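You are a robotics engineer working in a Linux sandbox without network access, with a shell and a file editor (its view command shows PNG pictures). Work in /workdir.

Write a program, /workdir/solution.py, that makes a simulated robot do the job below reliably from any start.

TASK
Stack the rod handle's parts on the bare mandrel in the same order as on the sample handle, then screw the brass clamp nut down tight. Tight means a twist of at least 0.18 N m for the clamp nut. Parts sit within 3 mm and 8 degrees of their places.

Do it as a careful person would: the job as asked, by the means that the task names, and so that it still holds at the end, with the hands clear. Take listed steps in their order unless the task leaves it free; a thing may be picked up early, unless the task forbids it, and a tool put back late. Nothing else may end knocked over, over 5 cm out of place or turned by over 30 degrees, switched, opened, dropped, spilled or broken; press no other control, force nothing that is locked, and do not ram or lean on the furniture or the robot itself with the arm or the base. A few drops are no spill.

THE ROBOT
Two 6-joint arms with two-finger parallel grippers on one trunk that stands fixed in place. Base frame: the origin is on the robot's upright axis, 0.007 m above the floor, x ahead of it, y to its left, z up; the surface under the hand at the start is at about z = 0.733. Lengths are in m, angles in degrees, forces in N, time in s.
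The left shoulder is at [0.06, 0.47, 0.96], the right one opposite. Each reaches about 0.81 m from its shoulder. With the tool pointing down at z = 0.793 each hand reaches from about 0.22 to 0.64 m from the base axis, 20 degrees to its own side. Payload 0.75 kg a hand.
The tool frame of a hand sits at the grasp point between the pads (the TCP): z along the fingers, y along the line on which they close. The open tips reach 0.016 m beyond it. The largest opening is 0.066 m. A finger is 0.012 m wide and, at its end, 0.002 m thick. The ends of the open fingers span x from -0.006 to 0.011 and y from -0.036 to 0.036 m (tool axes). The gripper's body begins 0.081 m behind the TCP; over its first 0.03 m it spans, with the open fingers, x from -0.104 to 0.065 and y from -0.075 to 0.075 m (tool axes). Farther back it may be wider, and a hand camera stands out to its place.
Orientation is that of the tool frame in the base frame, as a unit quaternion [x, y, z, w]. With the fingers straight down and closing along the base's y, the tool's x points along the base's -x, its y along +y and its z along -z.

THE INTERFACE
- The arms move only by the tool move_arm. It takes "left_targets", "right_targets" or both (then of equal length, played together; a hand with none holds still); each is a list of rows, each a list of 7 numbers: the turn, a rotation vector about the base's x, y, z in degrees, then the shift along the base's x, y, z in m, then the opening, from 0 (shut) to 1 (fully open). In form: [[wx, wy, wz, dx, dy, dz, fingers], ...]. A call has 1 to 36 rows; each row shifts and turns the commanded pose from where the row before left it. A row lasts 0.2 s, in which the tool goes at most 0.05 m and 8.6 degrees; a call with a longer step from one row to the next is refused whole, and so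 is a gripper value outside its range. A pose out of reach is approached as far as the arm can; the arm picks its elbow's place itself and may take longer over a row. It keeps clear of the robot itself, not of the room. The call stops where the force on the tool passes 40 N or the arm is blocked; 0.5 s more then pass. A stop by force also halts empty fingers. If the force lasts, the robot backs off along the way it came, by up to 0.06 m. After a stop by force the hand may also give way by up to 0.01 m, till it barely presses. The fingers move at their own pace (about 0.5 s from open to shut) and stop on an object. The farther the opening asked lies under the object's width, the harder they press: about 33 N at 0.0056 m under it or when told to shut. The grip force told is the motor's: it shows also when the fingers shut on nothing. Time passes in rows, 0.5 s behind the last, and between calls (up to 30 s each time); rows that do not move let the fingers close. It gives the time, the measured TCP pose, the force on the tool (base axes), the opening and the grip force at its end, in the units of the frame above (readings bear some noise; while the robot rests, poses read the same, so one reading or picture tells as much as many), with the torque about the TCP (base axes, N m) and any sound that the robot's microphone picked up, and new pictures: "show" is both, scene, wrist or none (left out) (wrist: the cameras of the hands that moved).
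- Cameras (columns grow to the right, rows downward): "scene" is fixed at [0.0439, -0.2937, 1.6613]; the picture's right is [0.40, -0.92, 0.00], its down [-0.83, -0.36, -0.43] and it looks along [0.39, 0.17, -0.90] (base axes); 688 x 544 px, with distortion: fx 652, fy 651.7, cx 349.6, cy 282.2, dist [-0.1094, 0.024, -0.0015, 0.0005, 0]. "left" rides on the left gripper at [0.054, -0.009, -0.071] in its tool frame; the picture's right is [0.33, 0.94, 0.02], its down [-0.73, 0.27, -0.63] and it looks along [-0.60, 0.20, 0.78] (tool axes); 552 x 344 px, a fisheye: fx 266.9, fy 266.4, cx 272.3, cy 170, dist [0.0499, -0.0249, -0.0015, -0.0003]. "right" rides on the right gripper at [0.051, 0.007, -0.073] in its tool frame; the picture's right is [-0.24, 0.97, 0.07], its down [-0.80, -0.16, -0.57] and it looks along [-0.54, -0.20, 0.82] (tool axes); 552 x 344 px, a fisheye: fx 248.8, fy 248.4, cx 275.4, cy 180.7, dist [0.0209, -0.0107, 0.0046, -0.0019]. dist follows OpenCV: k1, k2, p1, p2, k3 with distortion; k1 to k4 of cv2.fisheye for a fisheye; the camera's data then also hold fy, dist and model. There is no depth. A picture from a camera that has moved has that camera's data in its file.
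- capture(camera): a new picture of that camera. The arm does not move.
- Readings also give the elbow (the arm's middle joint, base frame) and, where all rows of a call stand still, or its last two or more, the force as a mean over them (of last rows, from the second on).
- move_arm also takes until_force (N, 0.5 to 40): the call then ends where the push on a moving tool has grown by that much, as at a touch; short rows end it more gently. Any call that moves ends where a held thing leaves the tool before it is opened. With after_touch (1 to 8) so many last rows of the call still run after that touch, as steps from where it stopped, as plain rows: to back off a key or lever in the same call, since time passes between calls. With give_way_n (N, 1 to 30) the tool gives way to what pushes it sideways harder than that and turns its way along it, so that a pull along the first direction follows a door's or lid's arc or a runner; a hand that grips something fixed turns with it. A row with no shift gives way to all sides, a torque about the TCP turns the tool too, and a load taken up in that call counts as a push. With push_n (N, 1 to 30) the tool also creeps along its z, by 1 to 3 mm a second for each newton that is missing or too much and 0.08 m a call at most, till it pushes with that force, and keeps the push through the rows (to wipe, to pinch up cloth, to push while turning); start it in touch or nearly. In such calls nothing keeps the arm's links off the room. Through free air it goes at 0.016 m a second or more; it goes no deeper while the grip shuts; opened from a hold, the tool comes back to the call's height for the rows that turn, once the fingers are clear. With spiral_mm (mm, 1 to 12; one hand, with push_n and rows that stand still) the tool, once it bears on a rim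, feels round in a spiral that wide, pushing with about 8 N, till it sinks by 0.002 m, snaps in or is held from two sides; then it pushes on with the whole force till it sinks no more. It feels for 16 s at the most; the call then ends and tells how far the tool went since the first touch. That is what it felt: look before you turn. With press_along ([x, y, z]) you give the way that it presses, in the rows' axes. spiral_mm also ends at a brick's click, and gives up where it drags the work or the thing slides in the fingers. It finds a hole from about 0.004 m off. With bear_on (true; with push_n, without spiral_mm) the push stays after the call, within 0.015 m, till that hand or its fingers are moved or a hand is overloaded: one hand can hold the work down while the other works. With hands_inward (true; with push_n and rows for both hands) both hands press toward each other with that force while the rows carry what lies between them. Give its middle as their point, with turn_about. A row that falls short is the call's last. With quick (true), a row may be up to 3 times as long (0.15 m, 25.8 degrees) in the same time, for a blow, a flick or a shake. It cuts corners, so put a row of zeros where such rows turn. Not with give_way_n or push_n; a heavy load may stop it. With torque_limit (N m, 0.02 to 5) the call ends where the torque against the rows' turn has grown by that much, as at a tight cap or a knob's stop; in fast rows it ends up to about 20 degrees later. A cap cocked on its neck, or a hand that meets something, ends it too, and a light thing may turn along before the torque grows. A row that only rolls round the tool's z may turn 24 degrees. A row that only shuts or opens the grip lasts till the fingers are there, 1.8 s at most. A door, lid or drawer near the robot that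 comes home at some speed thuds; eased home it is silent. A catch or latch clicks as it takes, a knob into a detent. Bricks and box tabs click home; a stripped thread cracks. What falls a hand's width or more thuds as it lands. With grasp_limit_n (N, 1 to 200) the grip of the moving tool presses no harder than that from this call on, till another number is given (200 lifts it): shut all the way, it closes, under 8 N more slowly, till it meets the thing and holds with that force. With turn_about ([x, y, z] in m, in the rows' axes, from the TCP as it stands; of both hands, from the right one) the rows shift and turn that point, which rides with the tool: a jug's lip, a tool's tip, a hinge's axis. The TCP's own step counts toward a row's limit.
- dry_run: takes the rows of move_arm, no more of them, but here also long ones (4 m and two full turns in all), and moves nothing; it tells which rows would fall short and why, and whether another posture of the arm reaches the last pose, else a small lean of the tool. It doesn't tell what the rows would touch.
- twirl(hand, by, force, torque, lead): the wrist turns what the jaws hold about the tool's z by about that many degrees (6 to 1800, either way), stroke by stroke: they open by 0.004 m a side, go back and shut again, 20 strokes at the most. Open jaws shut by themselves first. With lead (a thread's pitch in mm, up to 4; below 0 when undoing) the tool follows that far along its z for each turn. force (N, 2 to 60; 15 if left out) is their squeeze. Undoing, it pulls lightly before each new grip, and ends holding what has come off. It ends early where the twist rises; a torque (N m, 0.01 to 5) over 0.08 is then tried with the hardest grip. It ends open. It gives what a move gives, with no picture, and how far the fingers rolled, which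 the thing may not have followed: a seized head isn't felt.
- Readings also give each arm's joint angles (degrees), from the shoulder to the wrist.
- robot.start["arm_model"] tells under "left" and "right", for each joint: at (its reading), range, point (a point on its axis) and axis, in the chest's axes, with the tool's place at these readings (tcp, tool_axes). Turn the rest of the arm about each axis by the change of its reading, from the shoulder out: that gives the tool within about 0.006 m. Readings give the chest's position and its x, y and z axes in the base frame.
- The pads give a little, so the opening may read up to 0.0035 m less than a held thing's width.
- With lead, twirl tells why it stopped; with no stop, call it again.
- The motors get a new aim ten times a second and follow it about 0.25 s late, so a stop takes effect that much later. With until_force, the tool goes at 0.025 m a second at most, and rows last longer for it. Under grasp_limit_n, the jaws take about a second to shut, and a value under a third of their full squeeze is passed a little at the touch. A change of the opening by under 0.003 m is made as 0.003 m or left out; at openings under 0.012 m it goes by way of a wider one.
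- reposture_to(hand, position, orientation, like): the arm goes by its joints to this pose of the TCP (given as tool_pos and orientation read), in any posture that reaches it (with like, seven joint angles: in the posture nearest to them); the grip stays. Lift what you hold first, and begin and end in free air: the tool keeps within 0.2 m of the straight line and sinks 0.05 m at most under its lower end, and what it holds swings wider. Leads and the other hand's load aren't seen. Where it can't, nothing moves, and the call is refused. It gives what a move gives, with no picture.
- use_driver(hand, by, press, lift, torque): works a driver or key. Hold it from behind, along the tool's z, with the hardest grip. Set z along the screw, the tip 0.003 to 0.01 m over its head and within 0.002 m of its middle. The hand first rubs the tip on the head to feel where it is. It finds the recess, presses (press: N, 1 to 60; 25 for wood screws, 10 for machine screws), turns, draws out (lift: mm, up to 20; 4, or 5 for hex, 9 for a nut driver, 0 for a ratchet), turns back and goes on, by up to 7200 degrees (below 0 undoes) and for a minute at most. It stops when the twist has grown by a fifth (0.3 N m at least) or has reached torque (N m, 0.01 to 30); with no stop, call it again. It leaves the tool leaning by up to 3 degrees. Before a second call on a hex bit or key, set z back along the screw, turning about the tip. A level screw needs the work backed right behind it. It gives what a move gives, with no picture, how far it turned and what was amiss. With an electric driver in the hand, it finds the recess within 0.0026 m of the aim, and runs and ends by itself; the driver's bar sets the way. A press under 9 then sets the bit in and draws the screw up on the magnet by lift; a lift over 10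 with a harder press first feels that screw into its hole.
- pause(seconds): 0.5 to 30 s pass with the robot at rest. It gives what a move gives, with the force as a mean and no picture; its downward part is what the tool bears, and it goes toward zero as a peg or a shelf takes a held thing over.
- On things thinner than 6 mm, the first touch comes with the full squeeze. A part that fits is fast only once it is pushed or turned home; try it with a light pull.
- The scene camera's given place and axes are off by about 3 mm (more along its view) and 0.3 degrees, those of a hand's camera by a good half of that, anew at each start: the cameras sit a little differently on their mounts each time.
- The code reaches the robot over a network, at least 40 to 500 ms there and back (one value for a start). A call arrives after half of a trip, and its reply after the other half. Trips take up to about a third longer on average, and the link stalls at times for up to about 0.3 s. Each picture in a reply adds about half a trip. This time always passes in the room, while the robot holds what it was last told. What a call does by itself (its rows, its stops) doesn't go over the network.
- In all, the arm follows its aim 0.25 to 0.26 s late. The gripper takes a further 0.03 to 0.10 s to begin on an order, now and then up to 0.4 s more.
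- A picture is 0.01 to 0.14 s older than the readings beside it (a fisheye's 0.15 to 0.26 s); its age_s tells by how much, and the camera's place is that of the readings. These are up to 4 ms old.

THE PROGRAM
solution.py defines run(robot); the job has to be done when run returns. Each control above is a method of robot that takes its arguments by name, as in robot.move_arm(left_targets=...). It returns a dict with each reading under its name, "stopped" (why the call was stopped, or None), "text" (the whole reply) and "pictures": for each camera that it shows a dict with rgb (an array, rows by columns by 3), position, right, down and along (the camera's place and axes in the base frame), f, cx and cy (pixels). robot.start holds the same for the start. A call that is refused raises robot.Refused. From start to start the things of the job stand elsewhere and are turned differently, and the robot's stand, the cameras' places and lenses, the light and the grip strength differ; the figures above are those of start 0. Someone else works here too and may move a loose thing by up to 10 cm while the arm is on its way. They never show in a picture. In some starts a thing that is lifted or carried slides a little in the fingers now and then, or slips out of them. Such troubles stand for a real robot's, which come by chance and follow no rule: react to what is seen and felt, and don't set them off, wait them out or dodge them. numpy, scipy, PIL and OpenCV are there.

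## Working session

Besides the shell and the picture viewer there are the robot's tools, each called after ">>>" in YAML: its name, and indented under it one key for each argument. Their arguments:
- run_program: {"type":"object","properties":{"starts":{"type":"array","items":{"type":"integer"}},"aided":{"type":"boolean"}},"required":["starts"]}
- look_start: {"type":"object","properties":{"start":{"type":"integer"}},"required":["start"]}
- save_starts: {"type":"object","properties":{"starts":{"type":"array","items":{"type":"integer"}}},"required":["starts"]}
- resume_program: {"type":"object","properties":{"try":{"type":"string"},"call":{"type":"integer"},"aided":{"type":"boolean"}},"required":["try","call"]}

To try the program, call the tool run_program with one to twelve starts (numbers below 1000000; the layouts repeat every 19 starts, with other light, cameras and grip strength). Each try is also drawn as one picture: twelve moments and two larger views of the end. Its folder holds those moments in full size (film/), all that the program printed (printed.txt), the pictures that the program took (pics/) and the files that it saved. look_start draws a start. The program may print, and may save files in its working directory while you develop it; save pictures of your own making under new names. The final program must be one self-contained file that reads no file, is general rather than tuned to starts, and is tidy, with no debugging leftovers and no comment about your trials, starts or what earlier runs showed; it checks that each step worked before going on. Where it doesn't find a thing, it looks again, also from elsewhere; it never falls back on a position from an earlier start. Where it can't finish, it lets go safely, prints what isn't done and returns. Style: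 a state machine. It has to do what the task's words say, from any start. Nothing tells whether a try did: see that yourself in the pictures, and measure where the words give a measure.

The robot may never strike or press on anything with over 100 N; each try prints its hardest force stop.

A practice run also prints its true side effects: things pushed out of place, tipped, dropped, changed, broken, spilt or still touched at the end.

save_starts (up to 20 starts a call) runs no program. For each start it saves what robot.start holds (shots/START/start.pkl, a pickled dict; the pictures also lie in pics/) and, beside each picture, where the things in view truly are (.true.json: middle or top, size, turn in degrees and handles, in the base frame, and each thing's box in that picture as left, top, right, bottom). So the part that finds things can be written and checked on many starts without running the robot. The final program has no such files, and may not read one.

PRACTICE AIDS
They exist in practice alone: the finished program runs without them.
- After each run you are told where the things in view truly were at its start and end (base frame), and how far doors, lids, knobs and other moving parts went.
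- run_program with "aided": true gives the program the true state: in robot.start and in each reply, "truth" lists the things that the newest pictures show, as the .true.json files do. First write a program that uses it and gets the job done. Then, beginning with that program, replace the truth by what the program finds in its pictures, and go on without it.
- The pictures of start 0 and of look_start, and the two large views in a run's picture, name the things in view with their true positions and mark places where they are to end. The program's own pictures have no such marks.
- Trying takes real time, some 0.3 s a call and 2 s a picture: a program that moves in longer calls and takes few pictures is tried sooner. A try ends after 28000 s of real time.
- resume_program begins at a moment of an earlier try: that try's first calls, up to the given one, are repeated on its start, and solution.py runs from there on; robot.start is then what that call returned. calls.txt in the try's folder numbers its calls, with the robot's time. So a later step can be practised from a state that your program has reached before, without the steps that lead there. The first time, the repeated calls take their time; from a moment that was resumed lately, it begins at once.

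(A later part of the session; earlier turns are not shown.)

```bash
cd /workdir && cat src/28_arm.py src/30_room.py src/50_run.py dev.py exp.py
```

```text
# ---------------------------------------------------------------- arms
# A hand's position is that of the point midway between its fingertips.

SHOULDER = {"left": np.array([0.06, 0.47, 0.96]), "right": np.array([0.06, -0.47, 0.96])}
UPPER_ARM, FOREARM, HAND, ELBOW_SET = 0.30585, 0.3, 0.2157, np.radians(11.23)
TOOL_IN_WRIST = np.array([[0, 0, 1.0], [0, 1, 0], [-1, 0, 0]])
JOINT_PLAY = np.radians([0.28, 2.4, 0.8, 0.25, 0.4, 0.4])  # command travel that friction swallows
REACH = 0.596  # of the wrist from the shoulder, with the elbow still bent a little
WRIST_BEND = np.radians(123)
FINGERTIP = 0.016  # beyond the TCP
WIDEST = 0.066


def forward(side, q):
    """Hand position and tool axes for joint angles."""
    swing = rot(2, q[..., 0])
    upper = swing @ rot(1, q[..., 1] + ELBOW_SET)
    fore = swing @ rot(1, q[..., 1] + q[..., 2] - np.pi / 2)
    hand = fore @ rot(0, q[..., 3]) @ rot(1, q[..., 4]) @ rot(0, q[..., 5])
    pos = SHOULDER[side] + UPPER_ARM * upper[..., 2] + FOREARM * fore[..., 0] + HAND * hand[..., 0]
    return pos, hand @ TOOL_IN_WRIST


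def inverse(side, pos, axes):
    """Elbow-up joint angles for hand poses."""
    wrist = pos - HAND * axes[..., 2] - SHOULDER[side]
    swing = np.arctan2(wrist[..., 1], wrist[..., 0])
    cos_bend = ((wrist**2).sum(-1) - UPPER_ARM**2 - FOREARM**2) / (2 * UPPER_ARM * FOREARM)
    bend = np.arccos(np.clip(cos_bend, -1, 1))
    lean = np.arctan2(np.hypot(wrist[..., 0], wrist[..., 1]), wrist[..., 2])
    lean = lean - np.arctan2(FOREARM * np.sin(bend), UPPER_ARM + FOREARM * np.cos(bend))
    fore = rot(2, swing) @ rot(1, lean + bend - np.pi / 2)
    m = np.swapaxes(fore, -1, -2) @ axes @ TOOL_IN_WRIST.T
    return np.stack([swing, lean - ELBOW_SET, bend + ELBOW_SET,
                     np.arctan2(m[..., 1, 0], -m[..., 2, 0]),
                     np.arccos(np.clip(m[..., 0, 0], -1, 1)),
                     np.arctan2(m[..., 0, 1], m[..., 0, 2])], -1)


def stretch(side, pos, axes):
    """The wrist's distance from the shoulder."""
    return np.linalg.norm(pos - HAND * axes[..., 2] - SHOULDER[side], axis=-1)


def within_reach(side, pos, axes):
    """The tool axes, leaned outwards as far as it takes for the arm to reach `pos` and the wrist to bend."""
    out = pos - SHOULDER[side]
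    far, pivot = np.linalg.norm(out), unit(np.cross(axes[:, 2], out))
    allowed = np.arccos(np.clip((far**2 + HAND**2 - REACH**2) / (2 * far * HAND), -1, 1))
    axes = turn(pivot * max(np.arccos(axes[:, 2] @ out / far) - allowed, 0)) @ axes
    while inverse(side, pos, axes)[4] > WRIST_BEND:
        axes = turn(pivot * 0.005) @ axes
    return axes


def swung(side, pos, axes, rise):
    """A pose raised by turning the shoulder alone, which needs no more reach."""
    q = inverse(side, pos, axes)
    q[1] -= rise / apart(pos, SHOULDER[side])
    return forward(side, q)


def bearing(side, pos):
    return np.degrees(np.arctan2(*(pos - SHOULDER[side])[1::-1]))


class Setback(Exception):
    """A step did not work."""


class Halted(Setback):
    """The robot ended a move early."""


class Arm:
    """One arm: follows its commanded pose and allows for the friction in its joints."""

    def __init__(self, robot, side):
        self.robot, self.side = robot, side
        self.read(robot.start)
        self.aim, self.aim_axes = self.pos + FINGERTIP * (DOWN - self.axes)[:, 2], DOWN
        self.eye = (robot.start["pictures"][side]["position"] - self.pos) @ self.axes
        self.way = np.zeros(2)  # heading and tilt
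        self.level = np.eye(3)  # turns directions as they are read into true ones
        self.middle = 0.0  # the tool y at which the camera sees the jaws meet
        self.opening = WIDEST
        self.slack = np.zeros(6)

    @property
    def holding(self):
        return self.opening == 0 and self.width > 0.004

    def read(self, reply):
        side = self.side
        self.reply = reply
        self.axes = Rotation.from_quat(reply[f"{side}_orientation"]).as_matrix()
        self.pos = np.array(reply[f"{side}_tool_pos"]) + FINGERTIP * self.axes[:, 2]
        self.width = reply[f"{side}_grip_width"]
        self.push = reply.get(f"{side}_mean force", reply[f"{side}_force"])[2]
        self.twist = -self.axes[:, 2] @ reply[f"{side}_moment"]
        mirror = np.array([-1, 1, 1, -1, 1, -1]) if side == "left" else 1
        self.q = np.radians(np.delete(reply[f"{side}_joint angles"], 2)) * mirror

    def view(self):
        return View(self.reply["pictures"][self.side]).swing(self.level, self.pos)

    def relevel(self, view, upright, *points):
        """Learn that what `view` shows as `upright` is plumb. Corrects the view and returns the corrected points."""
        rotation = swing_onto(upright, UP)
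        self.level = rotation @ self.level
        view.swing(rotation, self.pos)
        return [self.pos + rotation @ (point - self.pos) for point in points]

    def posed(self, pos, way):
        """The axes to command at `pos` for a true heading and tilt."""
        return within_reach(self.side, pos, self.level.T @ attitude(*way))

    def trace(self, poses):
        """The commanded poses, one for each row, that lead through `poses`."""
        pos, axes, out = self.aim, self.aim_axes, []
        for goal, goal_axes, step in poses:
            spin = rotvec(goal_axes @ axes.T)
            n = int(max(1, np.ceil(np.linalg.norm(goal - pos) / step), np.ceil(np.degrees(np.linalg.norm(spin)) / 8)))
            out += [(pos + (goal - pos) * k / n, turn(spin * k / n) @ axes) for k in range(1, n + 1)]
            pos, axes = goal, goal_axes
        return out

    def foresee(self, rows):
        """Where the hand will come to rest after these rows, and the slack left in each joint."""
        aims = inverse(self.side, np.array([self.aim] + [r[0] for r in rows]),
                       np.array([self.aim_axes] + [r[1] for r in rows]))
        slack = self.slack
        for change in np.diff(aims, axis=0):
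            slack = np.clip(slack + change, -JOINT_PLAY / 2, JOINT_PLAY / 2)
        q = self.q + aims[-1] - aims[0] - (slack - self.slack)
        return self.pos + forward(self.side, q)[0] - forward(self.side, self.q)[0], slack

    def play(self, rows, look=False, rest=2, **options):
        """Send rows to the robot, followed by `rest` rows in which the arm settles."""
        self.slack = self.foresee(rows)[1]
        rows = rows + [rows[-1]] * rest
        while rows:
            batch, rows = rows[:36], rows[36:]
            targets = [np.r_[np.degrees(rotvec(axes @ last_axes.T)), pos - last - FINGERTIP * (axes - last_axes)[:, 2], self.opening / WIDEST].tolist()
                       for (last, last_axes), (pos, axes) in zip([(self.aim, self.aim_axes), *batch], batch)]
            shown = {"show": "wrist"} if look and not rows else {}
            self.read(self.robot.move_arm(**{f"{self.side}_targets": targets}, **shown, **options))
            self.aim, self.aim_axes = batch[-1]
            if self.reply["stopped"] or "out of reach" in self.reply["text"]:
                self.aim, self.aim_axes, self.slack = self.pos, self.axes, np.zeros(6)
                self.way = way_of(self.level @ self.axes, bearing(self.side, self.pos))
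                raise Halted(self.reply["stopped"] or "out of reach")

    def go(self, goal, axes=None, via=(), **options):
        """Move so that the reading, not merely the command, ends at `goal` and `axes`."""
        axes = self.aim_axes if axes is None else axes @ self.axes.T @ self.aim_axes
        via = [(self.aim + point - self.pos, axes, 0.025) for point in via]
        aim = self.aim + goal - self.pos
        for _ in range(16):
            rows = self.trace([*via, (aim, axes, 0.02)])
            miss = goal - self.foresee(rows)[0]
            if np.linalg.norm(miss) < 3e-5:
                break
            aim = aim + np.clip(0.8 * miss, -0.004, 0.004)
        self.play(rows, **options)

    def travel(self, goal, way, ceiling, then=(), **options):
        """Rise to `ceiling`, cross over while turning to `way`, and come down on `goal`."""
        start, end = at_height(self.aim, max(ceiling, self.aim[2])), at_height(goal, max(ceiling, goal[2]))
        corners = [np.append(self.aim, self.way), np.append(start, self.way), np.append(end, way), np.append(goal, way)]
        poses = []
        for a, b in zip(corners, corners[1:]):
            count = int(np.ceil(max(np.linalg.norm((b - a)[:3]) / 0.04, np.linalg.norm((b - a)[3:]) / 7)))
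            poses += [(p[:3], self.posed(p[:3], p[3:]), 0.045) for p in np.linspace(a, b, count + 1)[1:]]
        self.way = np.array(way, float)
        self.play(self.trace([*poses, *then] or [(self.aim, self.aim_axes, 1)]), **options)

    def lift(self, height, **options):
        """Rise straight up. The shoulder takes up its play first, or the wrist would sweep the fingers sideways."""
        play = (self.slack[1] + JOINT_PLAY[1] / 2) * apart(self.aim, SHOULDER[self.side])
        pos, axes = swung(self.side, self.aim, self.aim_axes, play)
        steps = [pos + z * UP for z in np.linspace(0, height, 4)]
        self.play(self.trace([(p, within_reach(self.side, p, axes), 0.03) for p in steps]), **options)

    def press(self, level, strain=0.03, step=0.002):
        """Feel the way straight down to `level`. Returns whether something stopped the hand."""
        lowest, free, lost = self.pos[2], min(self.push, 5), 0.0
        while self.pos[2] > level:
            self.play([swung(self.side, self.aim, self.aim_axes, -step) if lost else (self.aim - step * UP, self.aim_axes)], rest=1)
            lost = lost + step if self.pos[2] > lowest - 0.001 else 0.0
            if lost >= strain or self.push > max(free, 3) + (4 if lost else 8):
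                return True
            if not lost:
                lowest, free = self.pos[2], min(self.push, free + 1)
        return False

    def shrug(self, rise, **options):
        self.play([swung(self.side, self.aim, self.aim_axes, rise)], **options)

    def sink(self, level, strain=0.03):
        """Like `press`, but ease off from what stops the hand, and take a picture."""
        stopped = self.press(level, strain)
        self.shrug(0.007 * stopped, look=True)
        return stopped

    def roll(self, to, step=20, **options):
        """Turn the last joint alone, to `to` degrees."""
        angle = to - np.degrees(inverse(self.side, self.aim, self.aim_axes)[5])
        steps = np.linspace(0, np.radians(angle), int(abs(angle) // step) + 2)[1:]
        self.play([(self.aim, self.aim_axes @ rot(2, part)) for part in steps], **options)


    def half_turn(self, to, **options):
        """Roll half a turn. Where other joints stir with it, the commanded axis lies elsewhere than thought."""
        before = self.q
        self.roll(to, **options)
        tcp = self.aim - FINGERTIP * self.aim_axes[:, 2]
        leaned = self.aim_axes @ turn(1e-4 * np.eye(3))
        q = inverse(self.side, tcp + FINGERTIP * leaned[..., 2], leaned)
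        lean = np.linalg.lstsq((q[:2] - q[2])[:, 2:5].T / 1e-4, (self.q - before)[2:5], rcond=None)[0]
        self.aim_axes = self.aim_axes @ turn([*lean / 2, 0])
        self.aim = tcp + FINGERTIP * self.aim_axes[:, 2]
        note("   sync", np.degrees(lean / 2), np.degrees(self.q - before)[:5])

    def sidle(self, shift=(0, 0), twist=0.0, **options):
        """Shift the TCP sideways and turn it clockwise about the vertical, with shoulder and elbow at rest."""
        joints = [0, 3, 4, 5]
        pos, axes = forward(self.side, self.q + 1e-4 * np.eye(7, 6)[joints + [6]])
        tcp, spin = pos - FINGERTIP * axes[..., 2], rotvec(axes[:4] @ axes[4].T) @ self.level.T
        slopes = np.c_[(tcp[:4] - tcp[4])[:, :2], -spin[:, 2], spin @ at_height(self.pos - SHOULDER[self.side], 0.0)] / 1e-4
        change = np.linalg.solve(slopes.T, [*shift[:2], np.radians(twist), 0])
        play = (np.sign(change) * JOINT_PLAY[joints] / 2 - self.slack[joints]) * (abs(change) > JOINT_PLAY[joints] / 4)
        q = inverse(self.side, self.aim, self.aim_axes)
        q[joints] += change + 0.6 * play
        self.play(self.trace([(*forward(self.side, q), 0.005)]), **options)

    def settle(self, level):
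        """Creep up or down till the hand is near this height."""
        for _ in range(22):
            if abs(level - self.pos[2]) < 0.003:
                break
            self.shrug(0.004 * np.sign(level - self.pos[2]), rest=0)

    def stay(self, **options):
        self.play([(self.aim, self.aim_axes)], **options)

    def grip(self, opening, **options):
        self.opening = float(opening)
        self.stay(**options)


# ---------------------------------------------------------------- free space

SHELF_FRONT, SHELF_TOP = 0.178, 0.836  # the robot's own shelf, which overhangs the table
BENCH, BENCH_REACH = np.array([0.39, 0.0, 0.0]), (0.3, 0.5)
CELL, LAYER = 0.004, 0.015


def hand_balls(opening):
    """Spheres (x, y, z, radius) in the tool frame that cover the hand; the first six are its fingertips."""
    half = opening * 500
    finger = [(0, 1, 10, 6), (1, 3, -2, 8), (2, 7, -18, 12), (2, 14, -38, 18), (0, 20, -62, 24)]
    balls = [(x, side * (half + y), z, r) for x, y, z, r in finger for side in (-1, 1)]
    balls += [(x, y, -92, 20) for x in (-12, 12) for y in (-58, -30, 30, 58)]
    balls += [(0, 0, -105, 34), (0, 0, -140, 36), (0, 0, -190, 42), (52, 0, -84, 17), (-93, 0, -118, 33), (-50, 0, -125, 26)]
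    return np.array(balls) / 1000 - [0, 0, FINGERTIP, 0]


def comfortable(side, pos, axes):
    q = np.degrees(inverse(side, pos, axes))
    near = np.linalg.norm(pos - HAND * axes[..., 2] - SHOULDER[side], axis=-1) < REACH - 0.014
    return near & (q[..., 1] < 66) & (abs(q[..., 3]) < 75) & (q[..., 4] > 20) & (q[..., 4] < 122) & (abs(q[..., 5]) < 160)


class Room:
    """What stands in the hand's way: known upright cylinders, and whatever else hides the table."""

    def __init__(self, view, table, posts):
        self.table = table
        self.posts = np.array(posts)  # x, y, radius, top
        self.cells = grid(BENCH + table * UP, BENCH_REACH, CELL)
        bare = view.bare.copy()
        self.elbow_room = distance_transform_edt(view.pick(bare, view.project(self.cells)) > 0, CELL)
        for x, y, radius, top in self.posts:
            view.cover(bare, np.array([x, y, table]), radius + 0.009, top - table)
        columns = self.cells[:, :, None] + np.arange(7)[:, None] * LAYER * UP
        solid = np.logical_and.accumulate(view.pick(bare, view.project(columns)) == 0, axis=2)
        self.clutter = distance_transform_edt(~np.pad(solid, ((0, 0), (0, 0), (0, 6))), (CELL, CELL, LAYER))

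    def safety(self, side, pos, axes, opening, target):
        """For tool poses: the gap to the known things other than `target`, and the gap to the clutter."""
        balls = hand_balls(opening)
        centres = pos[..., None, :] + balls[:, :3] @ np.swapaxes(axes, -1, -2)
        q = inverse(side, pos, axes)
        forearm = (rot(2, q[..., 0]) @ rot(1, q[..., 1] + q[..., 2] - np.pi / 2))[..., None, :, 0]
        wrist = (pos - HAND * axes[..., 2])[..., None, :]
        centres = np.concatenate([centres, wrist - forearm * np.arange(0.04, 0.25, 0.04)[:, None]], -2)
        radii = np.concatenate([balls[:, 3], np.full(6, 0.036)])
        posts = self.posts[(apart(self.posts, target) > 0.018) | (self.posts[:, 3] > self.table + 0.1)]
        beside = np.concatenate([apart(centres[..., None, :], posts) - posts[:, 2], centres[..., :1] - SHELF_FRONT], -1)
        over = centres[..., 2:] - np.append(posts[:, 3], SHELF_TOP)
        gap = np.hypot(np.maximum(beside, 0), np.maximum(over, 0)) + np.minimum(np.maximum(beside, over), 0)
        gap = gap.min(-1) - radii
        gap[..., :6] *= 2  # the fingertips are guided more closely than the rest
        index = np.round((centres - self.cells[0, 0]) / (CELL, CELL, LAYER)).astype(int)
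        index = np.clip(index, 0, np.array(self.clutter.shape) - 1)
        return gap.min(-1), (self.clutter[tuple(np.moveaxis(index, -1, 0))] - radii).min(-1)

    def grasp(self, side, foot, opening, tilts, short=0.0):
        """The best way for this hand to bring its fingertips to `foot`, or `short` of it: (merit, gap, heading, tilt)."""
        ways = [(bearing(side, foot) + swing, tilt) for swing in range(-150, 151, 10) for tilt in tilts]
        axes = np.array([attitude(*way) for way in ways])
        pos = foot - short * rot(2, np.radians(ways)[:, 0])[..., 0]
        gap, loose = self.safety(side, pos, axes, opening, foot)
        swing, tilt = (np.array(ways) - [bearing(side, foot), 0]).T
        merit = np.minimum(gap, 0.03) + 0.4 * (np.clip(loose, -0.02, 0.03) - 0.03) - 2e-5 * abs(swing) - 1.5e-4 * abs(tilt - tilts[0])
        merit[~comfortable(side, pos, axes)] = -1
        best = merit.argmax()
        return merit[best], gap[best], *ways[best]

    def free_spot(self, giver, taker, opening, giver_tilt, taker_tilt):
        """A roomy place on the table that suits both hands, and the giving hand's way there."""
        spots, room = self.cells[::5, ::5].reshape(-1, 3), self.elbow_room[::5, ::5].ravel()
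        options = []
        for spot, free in zip(spots[room > 0.025], room[room > 0.025]):
            if max(apart(spot, SHOULDER[giver]), apart(spot, SHOULDER[taker])) < 0.7:
                merit, _, *way = self.grasp(giver, spot, opening, [giver_tilt])
                merit = min(merit, self.grasp(taker, spot, opening, [taker_tilt])[0], 0.02)
                options.append((merit + 0.5 * min(free, 0.05) - 0.01 * apart(spot, SHOULDER[taker]) - 0.05 * max(abs(spot[1]) - 0.15, 0), spot, way))
        return max(options, key=lambda option: option[0])[1:]


def run(robot):
    job = Job(robot)
    state = job.survey
    while state and job.setbacks < PATIENCE + 4:
        try:
            state = state()
        except (Setback, robot.Refused) as trouble:
            print("Setback:", trouble)
            job.setbacks += 1
            state = job.recover
    job.report()
import pickle, time
np.set_printoptions(precision=1,suppress=True,linewidth=200)
class Rec:
    def __init__(s,robot):
        s.r=robot; s.start=robot.start; s.Refused=robot.Refused; s.log=[('start',{},robot.start)]; s.last=robot.start
    def __getattr__(s,name):
        def f(**k):
            o=getattr(s.r,name)(**k); s.log.append((name,k,o)); s.last=o; return o
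        return f
    def save(s):
        out=[]
        for n,k,o in s.log:
            o=dict(o); o['pictures']={c:{**p,'rgb':cv2.imencode('.jpg',np.asarray(p['rgb']),[cv2.IMWRITE_JPEG_QUALITY,97,cv2.IMWRITE_JPEG_SAMPLING_FACTOR,cv2.IMWRITE_JPEG_SAMPLING_FACTOR_444])[1]} for c,p in o.get('pictures',{}).items()}; out.append((n,k,o))
        pickle.dump(out,open('log.pkl','wb'))
def thing(o,name,k=0):
    t=o['truth']; t=t['things'] if isinstance(t,dict) else t
    return [x for x in t if x['name']==name][k]
def st(o,n='butt ring'):
    t=thing(o,n); m=thing(o,'mandrel stand')
    return f"   part {t['centre']} yaw {t['yaw']} tilt {t['tilt']} {t['foot_top_z']} stand {m['centre']} {m['yaw']} {m['tilt']}"
def extra(o): return [l for l in o['text'].split('\n') if not l.startswith(('left','right_','right joints','chest','time_s'))]
def note(*a,loud=False):
    s=f"{len(R.log)-1} "+' '.join(map(str,a))
    with open('notes.txt','a') as f: f.write(s+'\n')
    if loud: import builtins; builtins.print(s)
import copy,builtins
def _print(*a):
    note(*[str(x)[:90] for x in a]); builtins.print(len(R.log)-1,*[str(x)[:70] for x in a])
def snap(job): return copy.deepcopy({k:v for k,v in vars(job).items() if k not in('robot','arms','room','worker','hand','scene')}|{'arms':{s:{k:v for k,v in vars(a).items() if k not in('robot','reply')} for s,a in job.arms.items()},'worker':getattr(job,'worker',job.hand).side,'hand':job.hand.side})
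def run(robot):
    global R,print
    R=Rec(robot); print=_print; snaps={}
    resumed='STATE' in globals()
    if resumed:
        for s in ('left','right'): robot.start.setdefault('pictures',{}).setdefault(s,{'position':np.zeros(3),'rgb':np.zeros((8,8,3),np.uint8)})
    job=Job(R); state=job.survey; job.setbacks=globals().get('START_SETBACKS',6)
    if resumed:
        for s,a in STATE.pop('arms').items(): vars(job.arms[s]).update(a)
        job.worker,job.hand=job.arms[STATE.pop('worker')],job.arms[STATE.pop('hand')]; STATE.pop('setbacks'); vars(job).update(STATE); state=getattr(job,FIRST)
    try:
        while state and job.setbacks<PATIENCE+4 and len(R.log)<globals().get('MAX_CALLS',1800):
            snaps[len(R.log)-1,state.__name__]=snap(job)
            try: state=state()
            except (Setback,robot.Refused) as trouble:
                print("Setback:",trouble); job.setbacks+=1; state=job.recover
        job.report()
    finally:
        R.save(); pickle.dump(snaps,open('snaps.pkl','wb'))
```

```bash
cd /workdir && sed -n 1,330p src/40_job.py
```

```text
# ---------------------------------------------------------------- the job

PARK = {"left": np.array([0.24, 0.54, 1.06]), "right": np.array([0.24, -0.54, 1.06])}
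READY, HOVER = 0.012, 0.05  # heights over the mandrel's tip: to feel down from, and to look from
NUDGES = np.array([(0, 0, 0), (0, 0, 0), (1, 0, 0), (-1, 0, 0), (0, 1, 0), (0, -1, 0), (2, 0, 0), (-2, 0, 0)]) * 0.0012
ROOM_TO_GRIP = 0.016
LOOKOUTS = (0.3, 0.0), (0.3, -0.2), (0.48, -0.15), (0.3, 0.2), (0.48, 0.15), (0.4, 0.38), (0.4, -0.38)
SAMPLE_VIEWS = (0.19, 0.095, 25), (0.17, 0.085, 29), (0.18, 0.075, 25), (0.16, 0.1, 32)  # height, distance, tilt
NUT_OPENING = 0.046
NUT_GRIP = 0.004  # how far below the nut the fingertips go
TIGHT = 0.18  # N m
PATIENCE = 14  # setbacks


def crossing(origins, points):
    """The point nearest to the lines from `origins` through `points`."""
    across = np.array([np.eye(3) - np.outer(d, d) for d in unit(np.array(points) - origins)])
    return np.linalg.solve(across.sum(0), np.einsum("nij,nj->i", across, origins))


class Job:
    """A state machine: each state is a method that returns the next state."""

    def __init__(self, robot):
        self.robot = robot
        self.arms = {side: Arm(robot, side) for side in SHOULDER}
        self.table, self.scale = 0.738, 0.955
        self.order, self.stacked = [], []
        self.sightings, self.misses = [], []  # (score, kind, foot) of parts seen; places where the wanted one was not
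        self.things, self.unseen = [], Counter()  # (kind, foot) as decided from the sightings; the kinds left over
        self.hand, self.setbacks, self.tight = self.arms["left"], 0, False
        self.sample = self.stand = self.tip = None
        self.seated = False
        self.sole = None  # how far below the fingertips a held part's underside seems to be

    @property
    def ceiling(self):
        return self.table + 0.33

    def size(self, kind):
        z, r = outline(kind, self.scale)
        return z[-1], r.max()

    def park(self, arm):
        if np.linalg.norm(arm.aim - PARK[arm.side]) > 0.03:
            arm.travel(PARK[arm.side], (0, 0), self.ceiling, rest=0)

    def take_turn(self, arm, opening=WIDEST):
        """Make this arm the one at work, with the other out of its way."""
        if arm is not self.hand:
            self.park(self.hand)
        self.hand, arm.opening = arm, opening

    def look(self, arm, around):
        """The hand camera's newest picture, its colours balanced on the table near `around`."""
        view = arm.view()
        view.balance(grid(at_height(around, self.table), 0.08, 0.004))
        return view, Edges(view, self.scale)

    # ------------------------------------------------------------ looking over the table

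    def stack_height(self, parts):
        return STACK_BASE * self.scale + sum(self.size(kind)[0] for kind in parts)

    def fixtures(self):
        """The stand and the sample as upright cylinders: (foot, radius, height)."""
        cylinders = [(self.stand, 0.05, 0.021), (self.stand, 0.016, self.stack_height(self.stacked)), (self.stand, 0.007, 0.245),
                     (self.sample, 0.046, 0.021), (self.sample, 0.02, 0.245)]
        return [cylinder for cylinder in cylinders if cylinder[0] is not None]

    def unbarred(self, kind, feet):
        """Those of `feet` where this kind of thing has not been looked for in vain."""
        for missed, foot in self.misses:
            feet = feet[apart(feet, foot) >= 0.04 * (missed == kind)]
        return feet

    def spot_stand(self, view, feet):
        edges, options = Edges(view, self.scale), []
        for score, foot in view.search("stand", self.unbarred("stand", feet[::2, ::2]), self.scale, 0.15):
            foot, _, agree = edges.fit("stand", foot, UP, lean=1e-3, spreads=(4, 3, 2, 2, 1, 1))
            options.append((score + agree - abs(foot[2] - self.table) / 0.2, agree, foot))
        merit, agree, foot = max(options, key=first, default=(0, 0, None))
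        if merit > 0.5:
            self.stand = view.sighted(foot, self.table)
            if view is self.scene and not self.order and agree > 0.6:
                self.scale *= (view.pos[2] - self.table) / (view.pos[2] - foot[2])

    def spot_sample(self, view, feet, least=0.45):
        for _, self.sample in view.search("sample", self.unbarred("sample", feet[::2, ::2]), self.scale, least):
            return True
        return False

    def spot_parts(self, view, feet, kinds):
        """Sightings (score, kind, foot) in a view, merged with the earlier ones whose place is not shown empty."""
        taken = np.zeros_like(view.bare)
        for cylinder in self.fixtures():
            view.cover(taken, *cylinder)

        def within(mask, kind, foot):
            return view.pick(mask, view.project(foot + outline(kind, self.scale)[0][[0, -1]].mean() * UP)) > 0

        found = [(score, kind, foot) for kind in kinds for score, foot in view.search(kind, feet, self.scale, 0.15)
                 if kind == "bottle" or not within(taken, kind, foot)]
        earlier = [(0.97 * score, kind, foot) for score, kind, foot in self.sightings
                   if kind in kinds and not (view is self.scene and within(view.bare, kind, foot))]
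        pool, merged = found + earlier if view is self.scene else earlier + found, []
        for _, kind, foot in pool:
            same = [other for other in pool if other[1] == kind and apart(other[2], foot) < 0.02]
            if same[0][2] is foot:
                merged.append((max(map(first, same)), kind, foot))
        return merged

    def take_stock(self, view, feet):
        """Note what a view shows among `feet`, and decide anew which thing stands where."""
        if view is self.scene or self.stand is None:
            self.spot_stand(view, feet)
        if view is self.scene or self.sample is None:
            self.spot_sample(view, feet)
        self.unseen = Counter(STOCK + [NUT, "bottle"]) - Counter(self.stacked)
        self.sightings, self.things = self.spot_parts(view, feet, self.unseen), []
        missed = {kind for kind, _ in self.misses}
        for score, kind, foot in sorted(self.sightings, key=lambda sighting: -sighting[0] * (1 + (sighting[1] in missed))):
            barred = [f for _, f in self.things] + [f for k, f in self.misses if k == kind]
            if self.unseen[kind] and score > 0.25 and all(apart(foot, f) > 0.02 for f in barred):
                self.unseen[kind] -= 1
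                self.things.append((kind, foot))
        cylinders = self.fixtures() + [(foot, *((0.036, 0.215) if kind == "bottle" else self.size(kind)[::-1])) for kind, foot in self.things]
        self.room = Room(self.scene, self.table, [(*foot[:2], radius, self.table + height) for foot, radius, height in cylinders])

    def places(self, kind):
        things = self.things + [("stand", self.stand), ("sample", self.sample)]
        return [foot for seen, foot in things if seen == kind and foot is not None]

    def survey(self):
        """Move both arms aside and look the table over."""
        for arm in self.arms.values():
            self.park(arm)
        self.scene = View(self.robot.capture(camera="scene")["pictures"]["scene"])
        self.scene.balance(grid(BENCH + self.table * UP, (0.15, 0.25), 0.01))
        self.take_stock(self.scene, grid(BENCH + self.table * UP, BENCH_REACH, 0.002))
        for self.kind in ("stand", "sample"):
            if not self.places(self.kind):
                return self.search
        if self.tip is None or apart(self.tip, self.stand) > 0.04:
            return self.inspect_mandrel
        if not self.order:
            return self.read_sample
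        return self.reach_nut if NUT in self.stacked else self.choose

    def register(self, view):
        """Shift a hand camera's view so that it agrees with the known places of things."""
        errors = [known - foot for kind, known in self.things if kind in LOOSE
                  for _, foot in view.search(kind, grid(known, 0.046, 0.002), self.scale, 0.5)[:1]]
        view.pos = view.pos + np.median(errors or [0], 0)
        return view

    def search(self):
        """Look for the wanted thing with the hand cameras."""
        for x, y in LOOKOUTS:
            arm, spot = self.arms["left" if y > 0 else "right"], np.array([x, y, self.table])
            self.take_turn(arm)
            arm.travel(at_height(spot, self.ceiling), (bearing(arm.side, spot), 0), self.ceiling, look=True)
            self.take_stock(self.register(self.look(arm, spot)[0]), grid(spot, 0.2, 0.002))
            note("search", x, y)
            if self.places(self.kind):
                return self.choose if self.kind in LOOSE else self.survey
        self.misses = []
        raise Setback(f"the {self.kind} is not in sight")

    def read_sample(self):
        """Look at the sample handle from the side, till two views agree on the order of its parts."""
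        readings = []
        for height, short, tilt in SAMPLE_VIEWS:
            level = self.sample + height * UP
            merit, _, *way, arm = max(((*self.room.grasp(arm.side, level, WIDEST, [tilt], short), arm) for arm in self.arms.values()), key=first)
            self.take_turn(arm)
            arm.travel(level - rot(2, np.radians(way[0])) @ [short, 0, 0], way, self.ceiling, look=True)
            view = self.look(arm, self.sample)[0]
            if not self.spot_sample(view, grid(self.sample, 0.05, 0.002), 0.3):
                continue
            score, order = read_handle(view, self.sample, self.scale)
            note("sample", self.sample * 1000, round(merit, 3), round(score, 2), order == ORDER[:-1] or order)
            if score > 0.4:
                if order in readings:
                    self.order, self.misses = order + [NUT], []
                    return self.survey
                readings.append(order)
        if not readings:
            self.misses.append(("sample", self.sample))
            self.sample = None
        raise Setback("the sample is hard to read")

    # ------------------------------------------------------------ the mandrel

    def posture(self, arm, tip):
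        """The most upright way in which this hand can work on the tip with its elbow well bent."""
        ways = [(bearing(arm.side, tip), tilt) for tilt in range(45)]
        return next((way for way in ways if stretch(arm.side, tip + READY * UP, arm.level.T @ attitude(*way)) < 0.585), ways[-1])

    def hover(self, contact, axes, height=HOVER):
        """Swing the working hand down to `height` over the pose of contact, and take a picture."""
        arm = self.worker
        low = contact + 0.02 * UP
        high, there = (swung(arm.side, p, within_reach(arm.side, p, axes), rise)
                       for p, rise in ((low + 0.008 * UP, height + 0.02), (low, height - 0.02)))
        poses = [(*high, 0.03), (*there, 0.025)]
        if apart(arm.pos, contact) < 0.03:
            arm.play(arm.trace([(*swung(arm.side, arm.aim, arm.aim_axes, 0.06), 0.015), *poses]), look=True)
        else:
            arm.travel(high[0], self.way, self.ceiling, poses, look=True)

    def find_foot(self, view, edges, near, reach=0.05):
        """Where the stand's foot is in a hand camera's view, or None."""
        for _, foot in view.search("stand", grid(at_height(near, self.table), reach, 0.003), self.scale, 0.15)[:1]:
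            foot, _, agree = edges.fit("stand", foot, UP, lean=0.01)
            if agree > 0.35:
                return foot
        return None

    @staticmethod
    def fit_tip(edges, near, reach, kind="tip"):
        """The tip's place, within `reach` of `near` and at its height."""
        _, tip = edges.slide(kind, near, UP, grid(np.zeros(3), reach, 0.0003))
        return edges.fit(kind, tip, UP, lean=1e-4, rise=1e-5, spreads=(1, 1, 0.8))[0]

    def inspect_mandrel(self):
        """Find the tip and the true vertical by looking at the mandrel from three places."""
        tip = self.stand + MANDREL * self.scale * UP
        arm = self.worker = min(self.arms.values(), key=lambda a: apart(SHOULDER[a.side], tip))
        self.take_turn(arm)
        self.tip, self.way = None, self.posture(arm, tip)
        self.hover(tip, arm.level.T @ attitude(*self.way))
        leans, votes, looks = grid(np.zeros(3), 0.028, 0.0005), 0, []
        for swing in (0, -3, 6):
            if swing:
                spin = rot(2, np.radians(swing))
                arm.play(arm.trace([(SHOULDER[arm.side] + spin @ (arm.aim - SHOULDER[arm.side]), spin @ arm.aim_axes, 0.025)]), look=True)
            view, edges = self.look(arm, tip)
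            foot = self.find_foot(view, edges, tip)
            if foot is None:
                self.misses.append(("stand", self.stand))
                self.stand = None
                raise Setback("the stand is not where it was")
            score = edges.score("rod", foot + MANDREL * self.scale * UP, UP, leans.reshape(-1, 3))
            votes = votes + cv2.dilate(score.reshape(leans.shape[:2]), np.ones((7, 7)))
            looks.append((arm.pos, edges, foot))
        hands, eyes, feet = np.array([(hand, edges.view.pos, foot) for hand, edges, foot in looks]).swapaxes(0, 1)
        rod = MANDREL * self.scale * UP + leans.reshape(-1, 3)[cv2.blur(votes, (3, 3)).argmax()]
        tips = np.array([self.fit_tip(edges, foot + rod, 0.003, "rod") for _, edges, foot in looks])
        seen, level = np.array([eyes, tips, feet]) - hands, np.eye(3)
        for _ in range(3):
            eyes, tips, feet = hands + seen @ level.T
            self.tip = crossing(eyes, tips)
            self.table = self.tip[2] - MANDREL * self.scale
            feet = eyes + (feet - eyes) * (self.table - eyes[:, 2:]) / (feet - eyes)[:, 2:]
            level = swing_onto(unit(self.tip - feet.mean(0)), UP) @ level
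        self.plumb = arm.level = level @ arm.level
        self.way = self.posture(arm, self.tip)
        note("tip", self.tip * 1000, "scale", round(self.scale, 3), "table", round(self.table, 4), np.degrees(rotvec(arm.level)), np.round(self.way), (tips - self.tip).ravel() * 1000)
        return self.rehearse

    def rehearse(self):
        """Go down to the tip with empty fingers, to learn how far the hand strays from its readings on that way."""
        arm, axes = self.worker, self.plumb.T @ attitude(*self.way)
        self.hover(self.tip, axes)
        view, edges = self.look(arm, self.tip)
        foot = self.find_foot(view, edges, self.tip)
        if foot is None:
            self.tip = None
            raise Setback("the stand is not where it was")
        self.tip = self.fit_tip(edges, self.tip, 0.004, "rod")
        self.rod = self.fit_tip(edges, self.tip, 0.0006) - view.sighted(foot, self.table)
        arm.go(self.tip + READY * UP, axes)
        arm.go(self.tip + 0.002 * UP, look=True)
        self.stray = self.fit_tip(Edges(arm.view(), self.scale), self.tip, 0.0018, "rod") - self.tip
        self.sole = None
        note("rehearse", self.tip * 1000, "rod", self.rod * 1000, "stray", self.stray * 1000)
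        return self.survey

    # ------------------------------------------------------------ picking a part

    def choose(self):
        """Decide which part comes next, which hand takes it and how."""
        self.kind = self.order[len(self.stacked)]
        opening, options = 2 * self.size(self.kind)[1] + ROOM_TO_GRIP, []
        for foot in self.places(self.kind):
            merit, *rest = self.room.grasp(self.worker.side, foot, opening, [self.way[1]])
            options.append((merit + (1 if merit > 0.008 else 0.003), *rest, self.worker, foot))
            options += [(*self.room.grasp(arm.side, foot, opening, [0, 10, 20, 30]), arm, foot) for arm in self.arms.values()]
        if not options:
            return self.search
        merit, gap, *self.grasp_way, self.hand, self.target = max(options, key=first)
        self.chosen = self.target
        note(self.kind, self.hand.side, self.target[:2] * 1000, np.round(self.grasp_way), round(merit % 1, 3), round(gap, 3))
        if merit < -0.5:
            raise Setback(f"the {self.kind} is out of reach")
        return self.approach

    def grasp_point(self, arm, foot):
        """Where the fingertips go so that the fingers lie across the part's middle."""
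        across = min(self.size(self.kind)[0] / 2, 0.02) * np.tan(np.radians(arm.way[1]))
        return foot + rot(2, np.radians(arm.way[0])) @ [across, -arm.middle, 0]

    def missed(self):
        self.misses.append((self.kind, self.chosen))
        return Setback(f"the {self.kind} is not where it was")

    def identify(self, arm, near, reach):
        """Look for the wanted part on the table near `near`. Returns the view, the part's foot and its axis."""
        view, edges = self.look(arm, near)
        found = view.search(self.kind, grid(near, reach, 0.002), self.scale, 0.1)
        for _, foot in sorted(found, key=lambda f: apart(f[1], near) - 0.05 * f[0]) + [(0, near)]:
            foot, axis, agree = edges.follow(self.kind, foot, UP, 0.008)
            like = view.likeness(self.kind, foot[None], self.scale)[0]
            note("   part", (foot - arm.pos) * 1000, "dz", round((foot[2] - self.table) * 1000), np.degrees(axis[:2]), round(agree, 2), round(like, 2),
                 {k[:4]: round(float(view.likeness(k, foot[None] + (self.size(self.kind)[0] - self.size(k)[0]) * UP, self.scale)[0]), 2) for k in LOOSE if k != self.kind and view.likeness(k, foot[None] + (self.size(self.kind)[0] - self.size(k)[0]) * UP, self.scale)[0] > 0.15})
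            if agree > 0.4 and agree + like > 0.75 and abs(foot[2] - self.table) < 0.025:
                return view, foot, axis
        raise self.missed()

    def approach(self):
        """Come down over the part in steps, looking at it from each."""
        arm, (height, radius) = self.hand, self.size(self.kind)
        self.take_turn(arm, 2 * radius + ROOM_TO_GRIP)
        arm.travel(self.target + 0.12 * np.cos(np.radians(self.grasp_way[1])) ** 2 * UP, self.grasp_way, self.ceiling, look=True)
        far = self.identify(arm, self.target, 0.03)
        before = arm.pos
        arm.go(self.grasp_point(arm, far[1]) + (height + 0.025) * UP, look=True)
```

```bash
cd /workdir && sed -n 330,600p src/40_job.py
```

```text
        arm.go(self.grasp_point(arm, far[1]) + (height + 0.025) * UP, look=True)
        view, foot, axis = self.identify(arm, far[1], 0.012)
        moved = before - arm.pos
        upright = swing_onto(unit(moved), unit(moved + foot - far[0].sighted(far[1], foot[2]))) @ UP
        self.target, = arm.relevel(view, unit(upright * moved[2] + 4 * axis * height), foot)
        goal = self.grasp_point(arm, self.target) + 0.012 * UP
        arm.go(goal, arm.posed(goal, arm.way), via=[at_height(goal, arm.pos[2] - 0.008)])
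        return self.grasp

    def grasp(self):
        """Set the open fingertips on the table on both sides of the part, and close them."""
        arm, radius = self.hand, self.size(self.kind)[1]
        for attempt in range(3):
            if attempt:
                arm.lift(0.015, rest=0)
                arm.go(self.grasp_point(arm, self.target) + 0.006 * UP)
            touched = arm.sink(self.target[2] - 0.015)
            view, table = arm.view(), arm.pos[2] - 0.006 * np.sin(np.radians(arm.way[1]))
            foot, _, agree = Edges(view, self.scale).follow(self.kind, at_height(self.target, table), UP, 0.008)
            note("   touch", touched, round((table - self.target[2]) * 1000, 1), (foot - self.target) * 1000, round(agree, 2))
            if not touched or agree < 0.3 or abs(foot[2] - table) > 0.012:
                raise self.missed()
            self.target = view.sighted(foot, table)
            note("      off", (self.grasp_point(arm, self.target) - arm.pos) @ rot(2, np.radians(arm.way[0])) * 1000, round(arm.push, 1))
            if apart(self.grasp_point(arm, self.target), arm.pos) < 0.004:
                break
        arm.grip(0.0, look=True, grasp_limit_n=15 if self.kind == "butt ring" else 60)
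        axes = arm.level @ arm.axes
        self.held = (foot - arm.pos) @ axes * [1, 0, 1] + [0, arm.middle, 0], UP @ axes
        if not self.find_held(arm):
            arm.grip(2 * radius + ROOM_TO_GRIP)
            raise Setback(f"the {self.kind} was not caught")
        view, foot = arm.view(), arm.pos + axes @ self.held[0]
        self.seat = (view.sighted(foot, arm.pos[2]) - arm.pos) @ axes  # its foot, taken as level with the fingertips
        arm.middle = self.seat[1]
        self.sightings, self.misses = [s for s in self.sightings if apart(s[2], self.chosen) > 0.02], []
        arm.lift(0.075, rest=0)
        return self.thread if arm is self.worker and arm.way[1] == self.way[1] else self.put_down

    def find_held(self, arm):
        """Measure anew how the part sits between the fingers. Returns whether it is there."""
        if abs(arm.width + 0.002 - 2 * self.size(self.kind)[1]) > 0.005:
            note("   width", arm.width)
            return False
        axes, edges = arm.level @ arm.axes, Edges(arm.view(), self.scale)
        foot, axis, agree = edges.follow(self.kind, arm.pos + axes @ self.held[0], axes @ self.held[1], 0.004)
        self.held = (foot - arm.pos) @ axes, axis @ axes
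        note("   held", self.held[0] * 1000, np.degrees(axis[:2]), round(agree, 2), arm.width)
        return agree > 0.3

    def put_down(self):
        """Stand the held part on a free spot where the working hand can take it the way it needs to."""
        arm, (height, radius) = self.hand, self.size(self.kind)
        spot, way = self.room.free_spot(arm.side, self.worker.side, 2 * radius + ROOM_TO_GRIP, arm.way[1], self.way[1])
        note("   put down", spot[:2] * 1000, np.round(way))
        arm.travel(spot + 0.05 * UP, way, self.ceiling)
        arm.go(spot + 0.02 * UP)
        arm.sink(spot[2] - 0.02)
        arm.grip(2 * radius + ROOM_TO_GRIP)
        arm.lift(height + 0.02, rest=0)
        return self.survey

    # ------------------------------------------------------------ threading a part on

    def carrying_pose(self):
        """The reading at which the held part stands plumb on the tip."""
        arm, axes = self.worker, attitude(*self.way)
        axes = swing_onto(axes @ self.held[1], UP) @ axes
        sight = axes @ (self.seat - arm.eye)
        return self.tip + self.stray - axes @ self.seat + sight * self.drop / sight[2], self.plumb.T @ axes

    def follow_held(self):
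        """Allow for the part's having slid in the fingers. Returns how far it has."""
        before = self.held[0]
        if not self.find_held(self.worker):
            raise Setback(f"the {self.kind} has slipped")
        slid = self.held[0] - before
        if np.linalg.norm(np.cross(slid, unit(before - self.worker.eye))) < 0.0007:
            return 0.0
        self.seat = self.seat + slid
        note("   SLID", slid * 1000)
        return np.linalg.norm(slid)

    def follow_tip(self):
        """Allow for the stand's having moved. Returns the view."""
        view, edges = self.look(self.worker, self.tip)
        foot = self.find_foot(view, edges, self.tip)
        expected = self.tip if foot is None else view.sighted(foot, self.table) + self.rod
        tip = self.fit_tip(edges, expected, 0.0015)
        note("   tip", (tip - self.tip) * 1000, (tip - expected) * 1000, foot is None)
        self.tip = tip
        return view

    def thread(self):
        """Hold the part over the tip, and lower it until the rod is in its bore."""
        arm, (height, radius) = self.worker, self.size(self.kind)
        arm.level, self.drop = self.plumb, self.sole or 0.0
        ahead = rot(2, np.radians(self.way[0]))
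        depth = 0.004 if self.kind == NUT else min(0.006 + height / 4, 0.014)
        nudges = ([[0, 0.005, 0]] if self.sole is None else []) + list(NUDGES)
        for nudge in nudges:
            self.hover(*self.carrying_pose())
            self.follow_held()
            if (attitude(*self.way) @ self.held[1])[2] < np.cos(np.radians(9)):
                break
            self.follow_tip()
            contact, axes = self.carrying_pose()
            contact = contact + ahead @ nudge
            arm.go(contact + READY * UP, within_reach(arm.side, contact + READY * UP, axes))
            trail = [(arm.pos - contact) @ ahead * 1000]
            while self.sole is not None and arm.pos[2] > contact[2] + 0.004 and len(trail) < 7:
                arm.go(at_height(contact + 0.2 * (arm.pos - contact), arm.pos[2] - 0.003), rest=1)
                trail.append((arm.pos - contact) @ ahead * 1000)
            stopped = arm.sink(contact[2] - (0.014 if self.sole is None else depth), 0.009)
            sunk = contact[2] - arm.pos[2]
            note("   trail", *np.round(trail, 1))
            note("  ", "STOPPED" if stopped else "IN", (arm.pos - contact) @ ahead * 1000, "drop", round(self.drop * 1000, 1))
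            if self.sole is None:
                self.sole = self.drop = -sunk
            elif not stopped:
                return self.release
            else:
                self.drop -= sunk - np.clip(sunk, 0, 0.0005)
        return self.put_down

    def release(self):
        """Let go of the part, so that it slides down the rod, and see that it has."""
        arm = self.worker
        if self.follow_held() > 0.003:
            return self.thread
        if self.kind == NUT:
            arm.sink(arm.pos[2] - 0.008, 0.009)
        arm.grip(2 * self.size(self.kind)[1] + 0.012)
        self.hover(*self.carrying_pose())
        view = self.follow_tip()

        def on_top(parts):
            middle = self.tip + self.rod * (self.stack_height(parts) / self.rod[2] - 1)
            return view.share(OUTLINES[parts[-1] if parts else "stand"][-1][2], middle + circle(12) * 0.009)

        note("   top", round(on_top(self.stacked), 2), round(on_top(self.stacked + [self.kind]), 2))
        if on_top(self.stacked) > on_top(self.stacked + [self.kind]) + 1.3:
            raise Setback(f"the {self.kind} is not on the stack")
        self.stacked.append(self.kind)
        return self.survey

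    # ------------------------------------------------------------ the nut

    def find_nut(self):
        """Measure where the nut is. Returns the middle of its rim in the tool frame."""
        arm = self.worker
        foot, _, agree = Edges(arm.view(), self.scale).follow(NUT, self.nut, UP, 0.012)
        note("   nut", (foot - self.tip) * 1000, (foot - arm.pos) * 1000, round(agree, 2))
        if agree < 0.4 or abs(foot[2] - self.nut[2]) > 0.015:
            raise Setback("the nut is not in sight")
        self.nut = foot
        return (foot + outline(NUT, self.scale)[0].mean() * UP - arm.pos) @ arm.level @ arm.axes

    def reach_nut(self):
        """Bring the open fingers down round the nut. Seen from opposite sides, it shows where the wrist's axis is."""
        arm, axes = self.worker, self.plumb.T @ attitude(*self.way)
        self.take_turn(arm, NUT_OPENING)
        arm.level = self.plumb
        self.hover(self.tip, axes)
        self.follow_tip()
        self.nut = self.tip - 0.008 * UP
        goal = self.tip + self.stray + 0.01 * attitude(*self.way)[:, 2]
        arm.go(goal + 0.016 * UP, axes)
        arm.roll(90, look=True)
        seen = self.find_nut()
        arm.half_turn(-90, look=True)
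        self.hub = (seen + self.find_nut()) / 2
        note("hub", self.hub * 1000, arm.middle)
        arm.roll(0)
        arm.go(goal, axes)
        return self.tighten if self.seated else self.run_down

    def centre(self):
        """Bring the wrist's axis onto the nut, with the fingertips just below it."""
        arm = self.worker
        for _ in range(4):
            axes, before = arm.level @ arm.axes, arm.pos
            off = axes @ (self.find_nut() - self.hub)
            note("centre", off @ axes * 1000)
            if apart(off @ axes, np.zeros(2)) < 0.0013 and abs(self.nut[2] - NUT_GRIP - arm.pos[2]) < 0.004:
                break
            arm.settle(self.nut[2] - NUT_GRIP)
            off = off + before - arm.pos
            arm.sidle(0.8 * (off - axes[:, 2] * off[2] / axes[2, 2]), look=True)

    def run_down(self):
        """Spin the nut down with a light grip, till it resists or sinks no farther."""
        arm, heights = self.worker, []
        reach = 400 / max(self.way[1], 4.5)  # a leaning hand can follow the nut only a short way
        recent = int(400 / reach)
        while len(heights) <= recent or heights[-1] < heights[-1 - recent] - 0.0006:
            arm.roll(-reach, look=True)
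            self.centre()
            heights.append(self.nut[2])
            arm.grip(0.0, grasp_limit_n=7, rest=0)
            try:
                arm.roll(reach, 9, torque_limit=0.07 + 0.002 * self.way[1], rest=1)
            except Halted as stop:
                note("   ", stop)
                if "torque" not in str(stop):
                    raise
                break
            finally:
                arm.grip(NUT_OPENING, rest=0)
        self.seated, self.tip = True, at_height(self.nut, self.tip[2])
        return self.reach_nut

    def tighten(self):
        """Turn the nut on with a hard grip, till the twist is well over what is asked or the stand slips round."""
        arm, peak = self.worker, 0.0
        ample = 1.5 * TIGHT + 0.45 * np.sin(np.radians(self.way[1]))  # a leaning wrist also feels the stand's rocking
        for _ in range(4):
            arm.sidle(twist=-28, rest=0)
            arm.sidle(twist=4, look=True)
            self.centre()
            arm.grip(0.0, grasp_limit_n=60)
            twists = [0.0]
            while len(twists) < 17 and sum(twists[-3:]) < 3 * ample:
                arm.sidle(twist=3)
                twists.append(arm.twist)
            arm.grip(NUT_OPENING)
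            arm.sidle(twist=27 - 3 * len(twists), rest=0)
            note("tighten", np.round(twists, 2).tolist(), round((self.nut[2] - self.tip[2]) * 1000, 1), loud=True)
            peak = max(peak, *twists)
            if sum(twists[-3:]) >= 3 * ample or peak < TIGHT / 2:
                break
        self.seated = self.tight = peak > TIGHT and self.nut[2] < self.tip[2] - 0.009
        if not self.tight:
            raise Setback("the nut is not down tight")
        arm.lift(0.05, rest=0)
        return self.finish

    # ------------------------------------------------------------ setbacks and the end

    def recover(self):
        """Get the hand clear and empty; then begin again from a fresh look, unless too much has gone wrong."""
        arm = self.hand
        if NUT in self.stacked or not arm.holding:
            arm.grip(max(arm.opening, 0.04))
        if arm.pos[2] < self.ceiling - 0.03:
            arm.lift(0.06, rest=0)
        if arm.holding:
            self.put_down()
        return self.survey if self.setbacks < PATIENCE and not self.tight else self.finish

    def finish(self):
        for arm in self.arms.values():
            self.park(arm)

    def report(self):
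        missing = Counter(STOCK + [NUT]) - Counter(self.stacked)
        if missing:
            print("Not done: still to be put on the mandrel:", ", ".join(missing.elements()))
        print("Done: the handle is stacked and the nut is tight." if self.tight else "Not done: the nut is not tight.")
```

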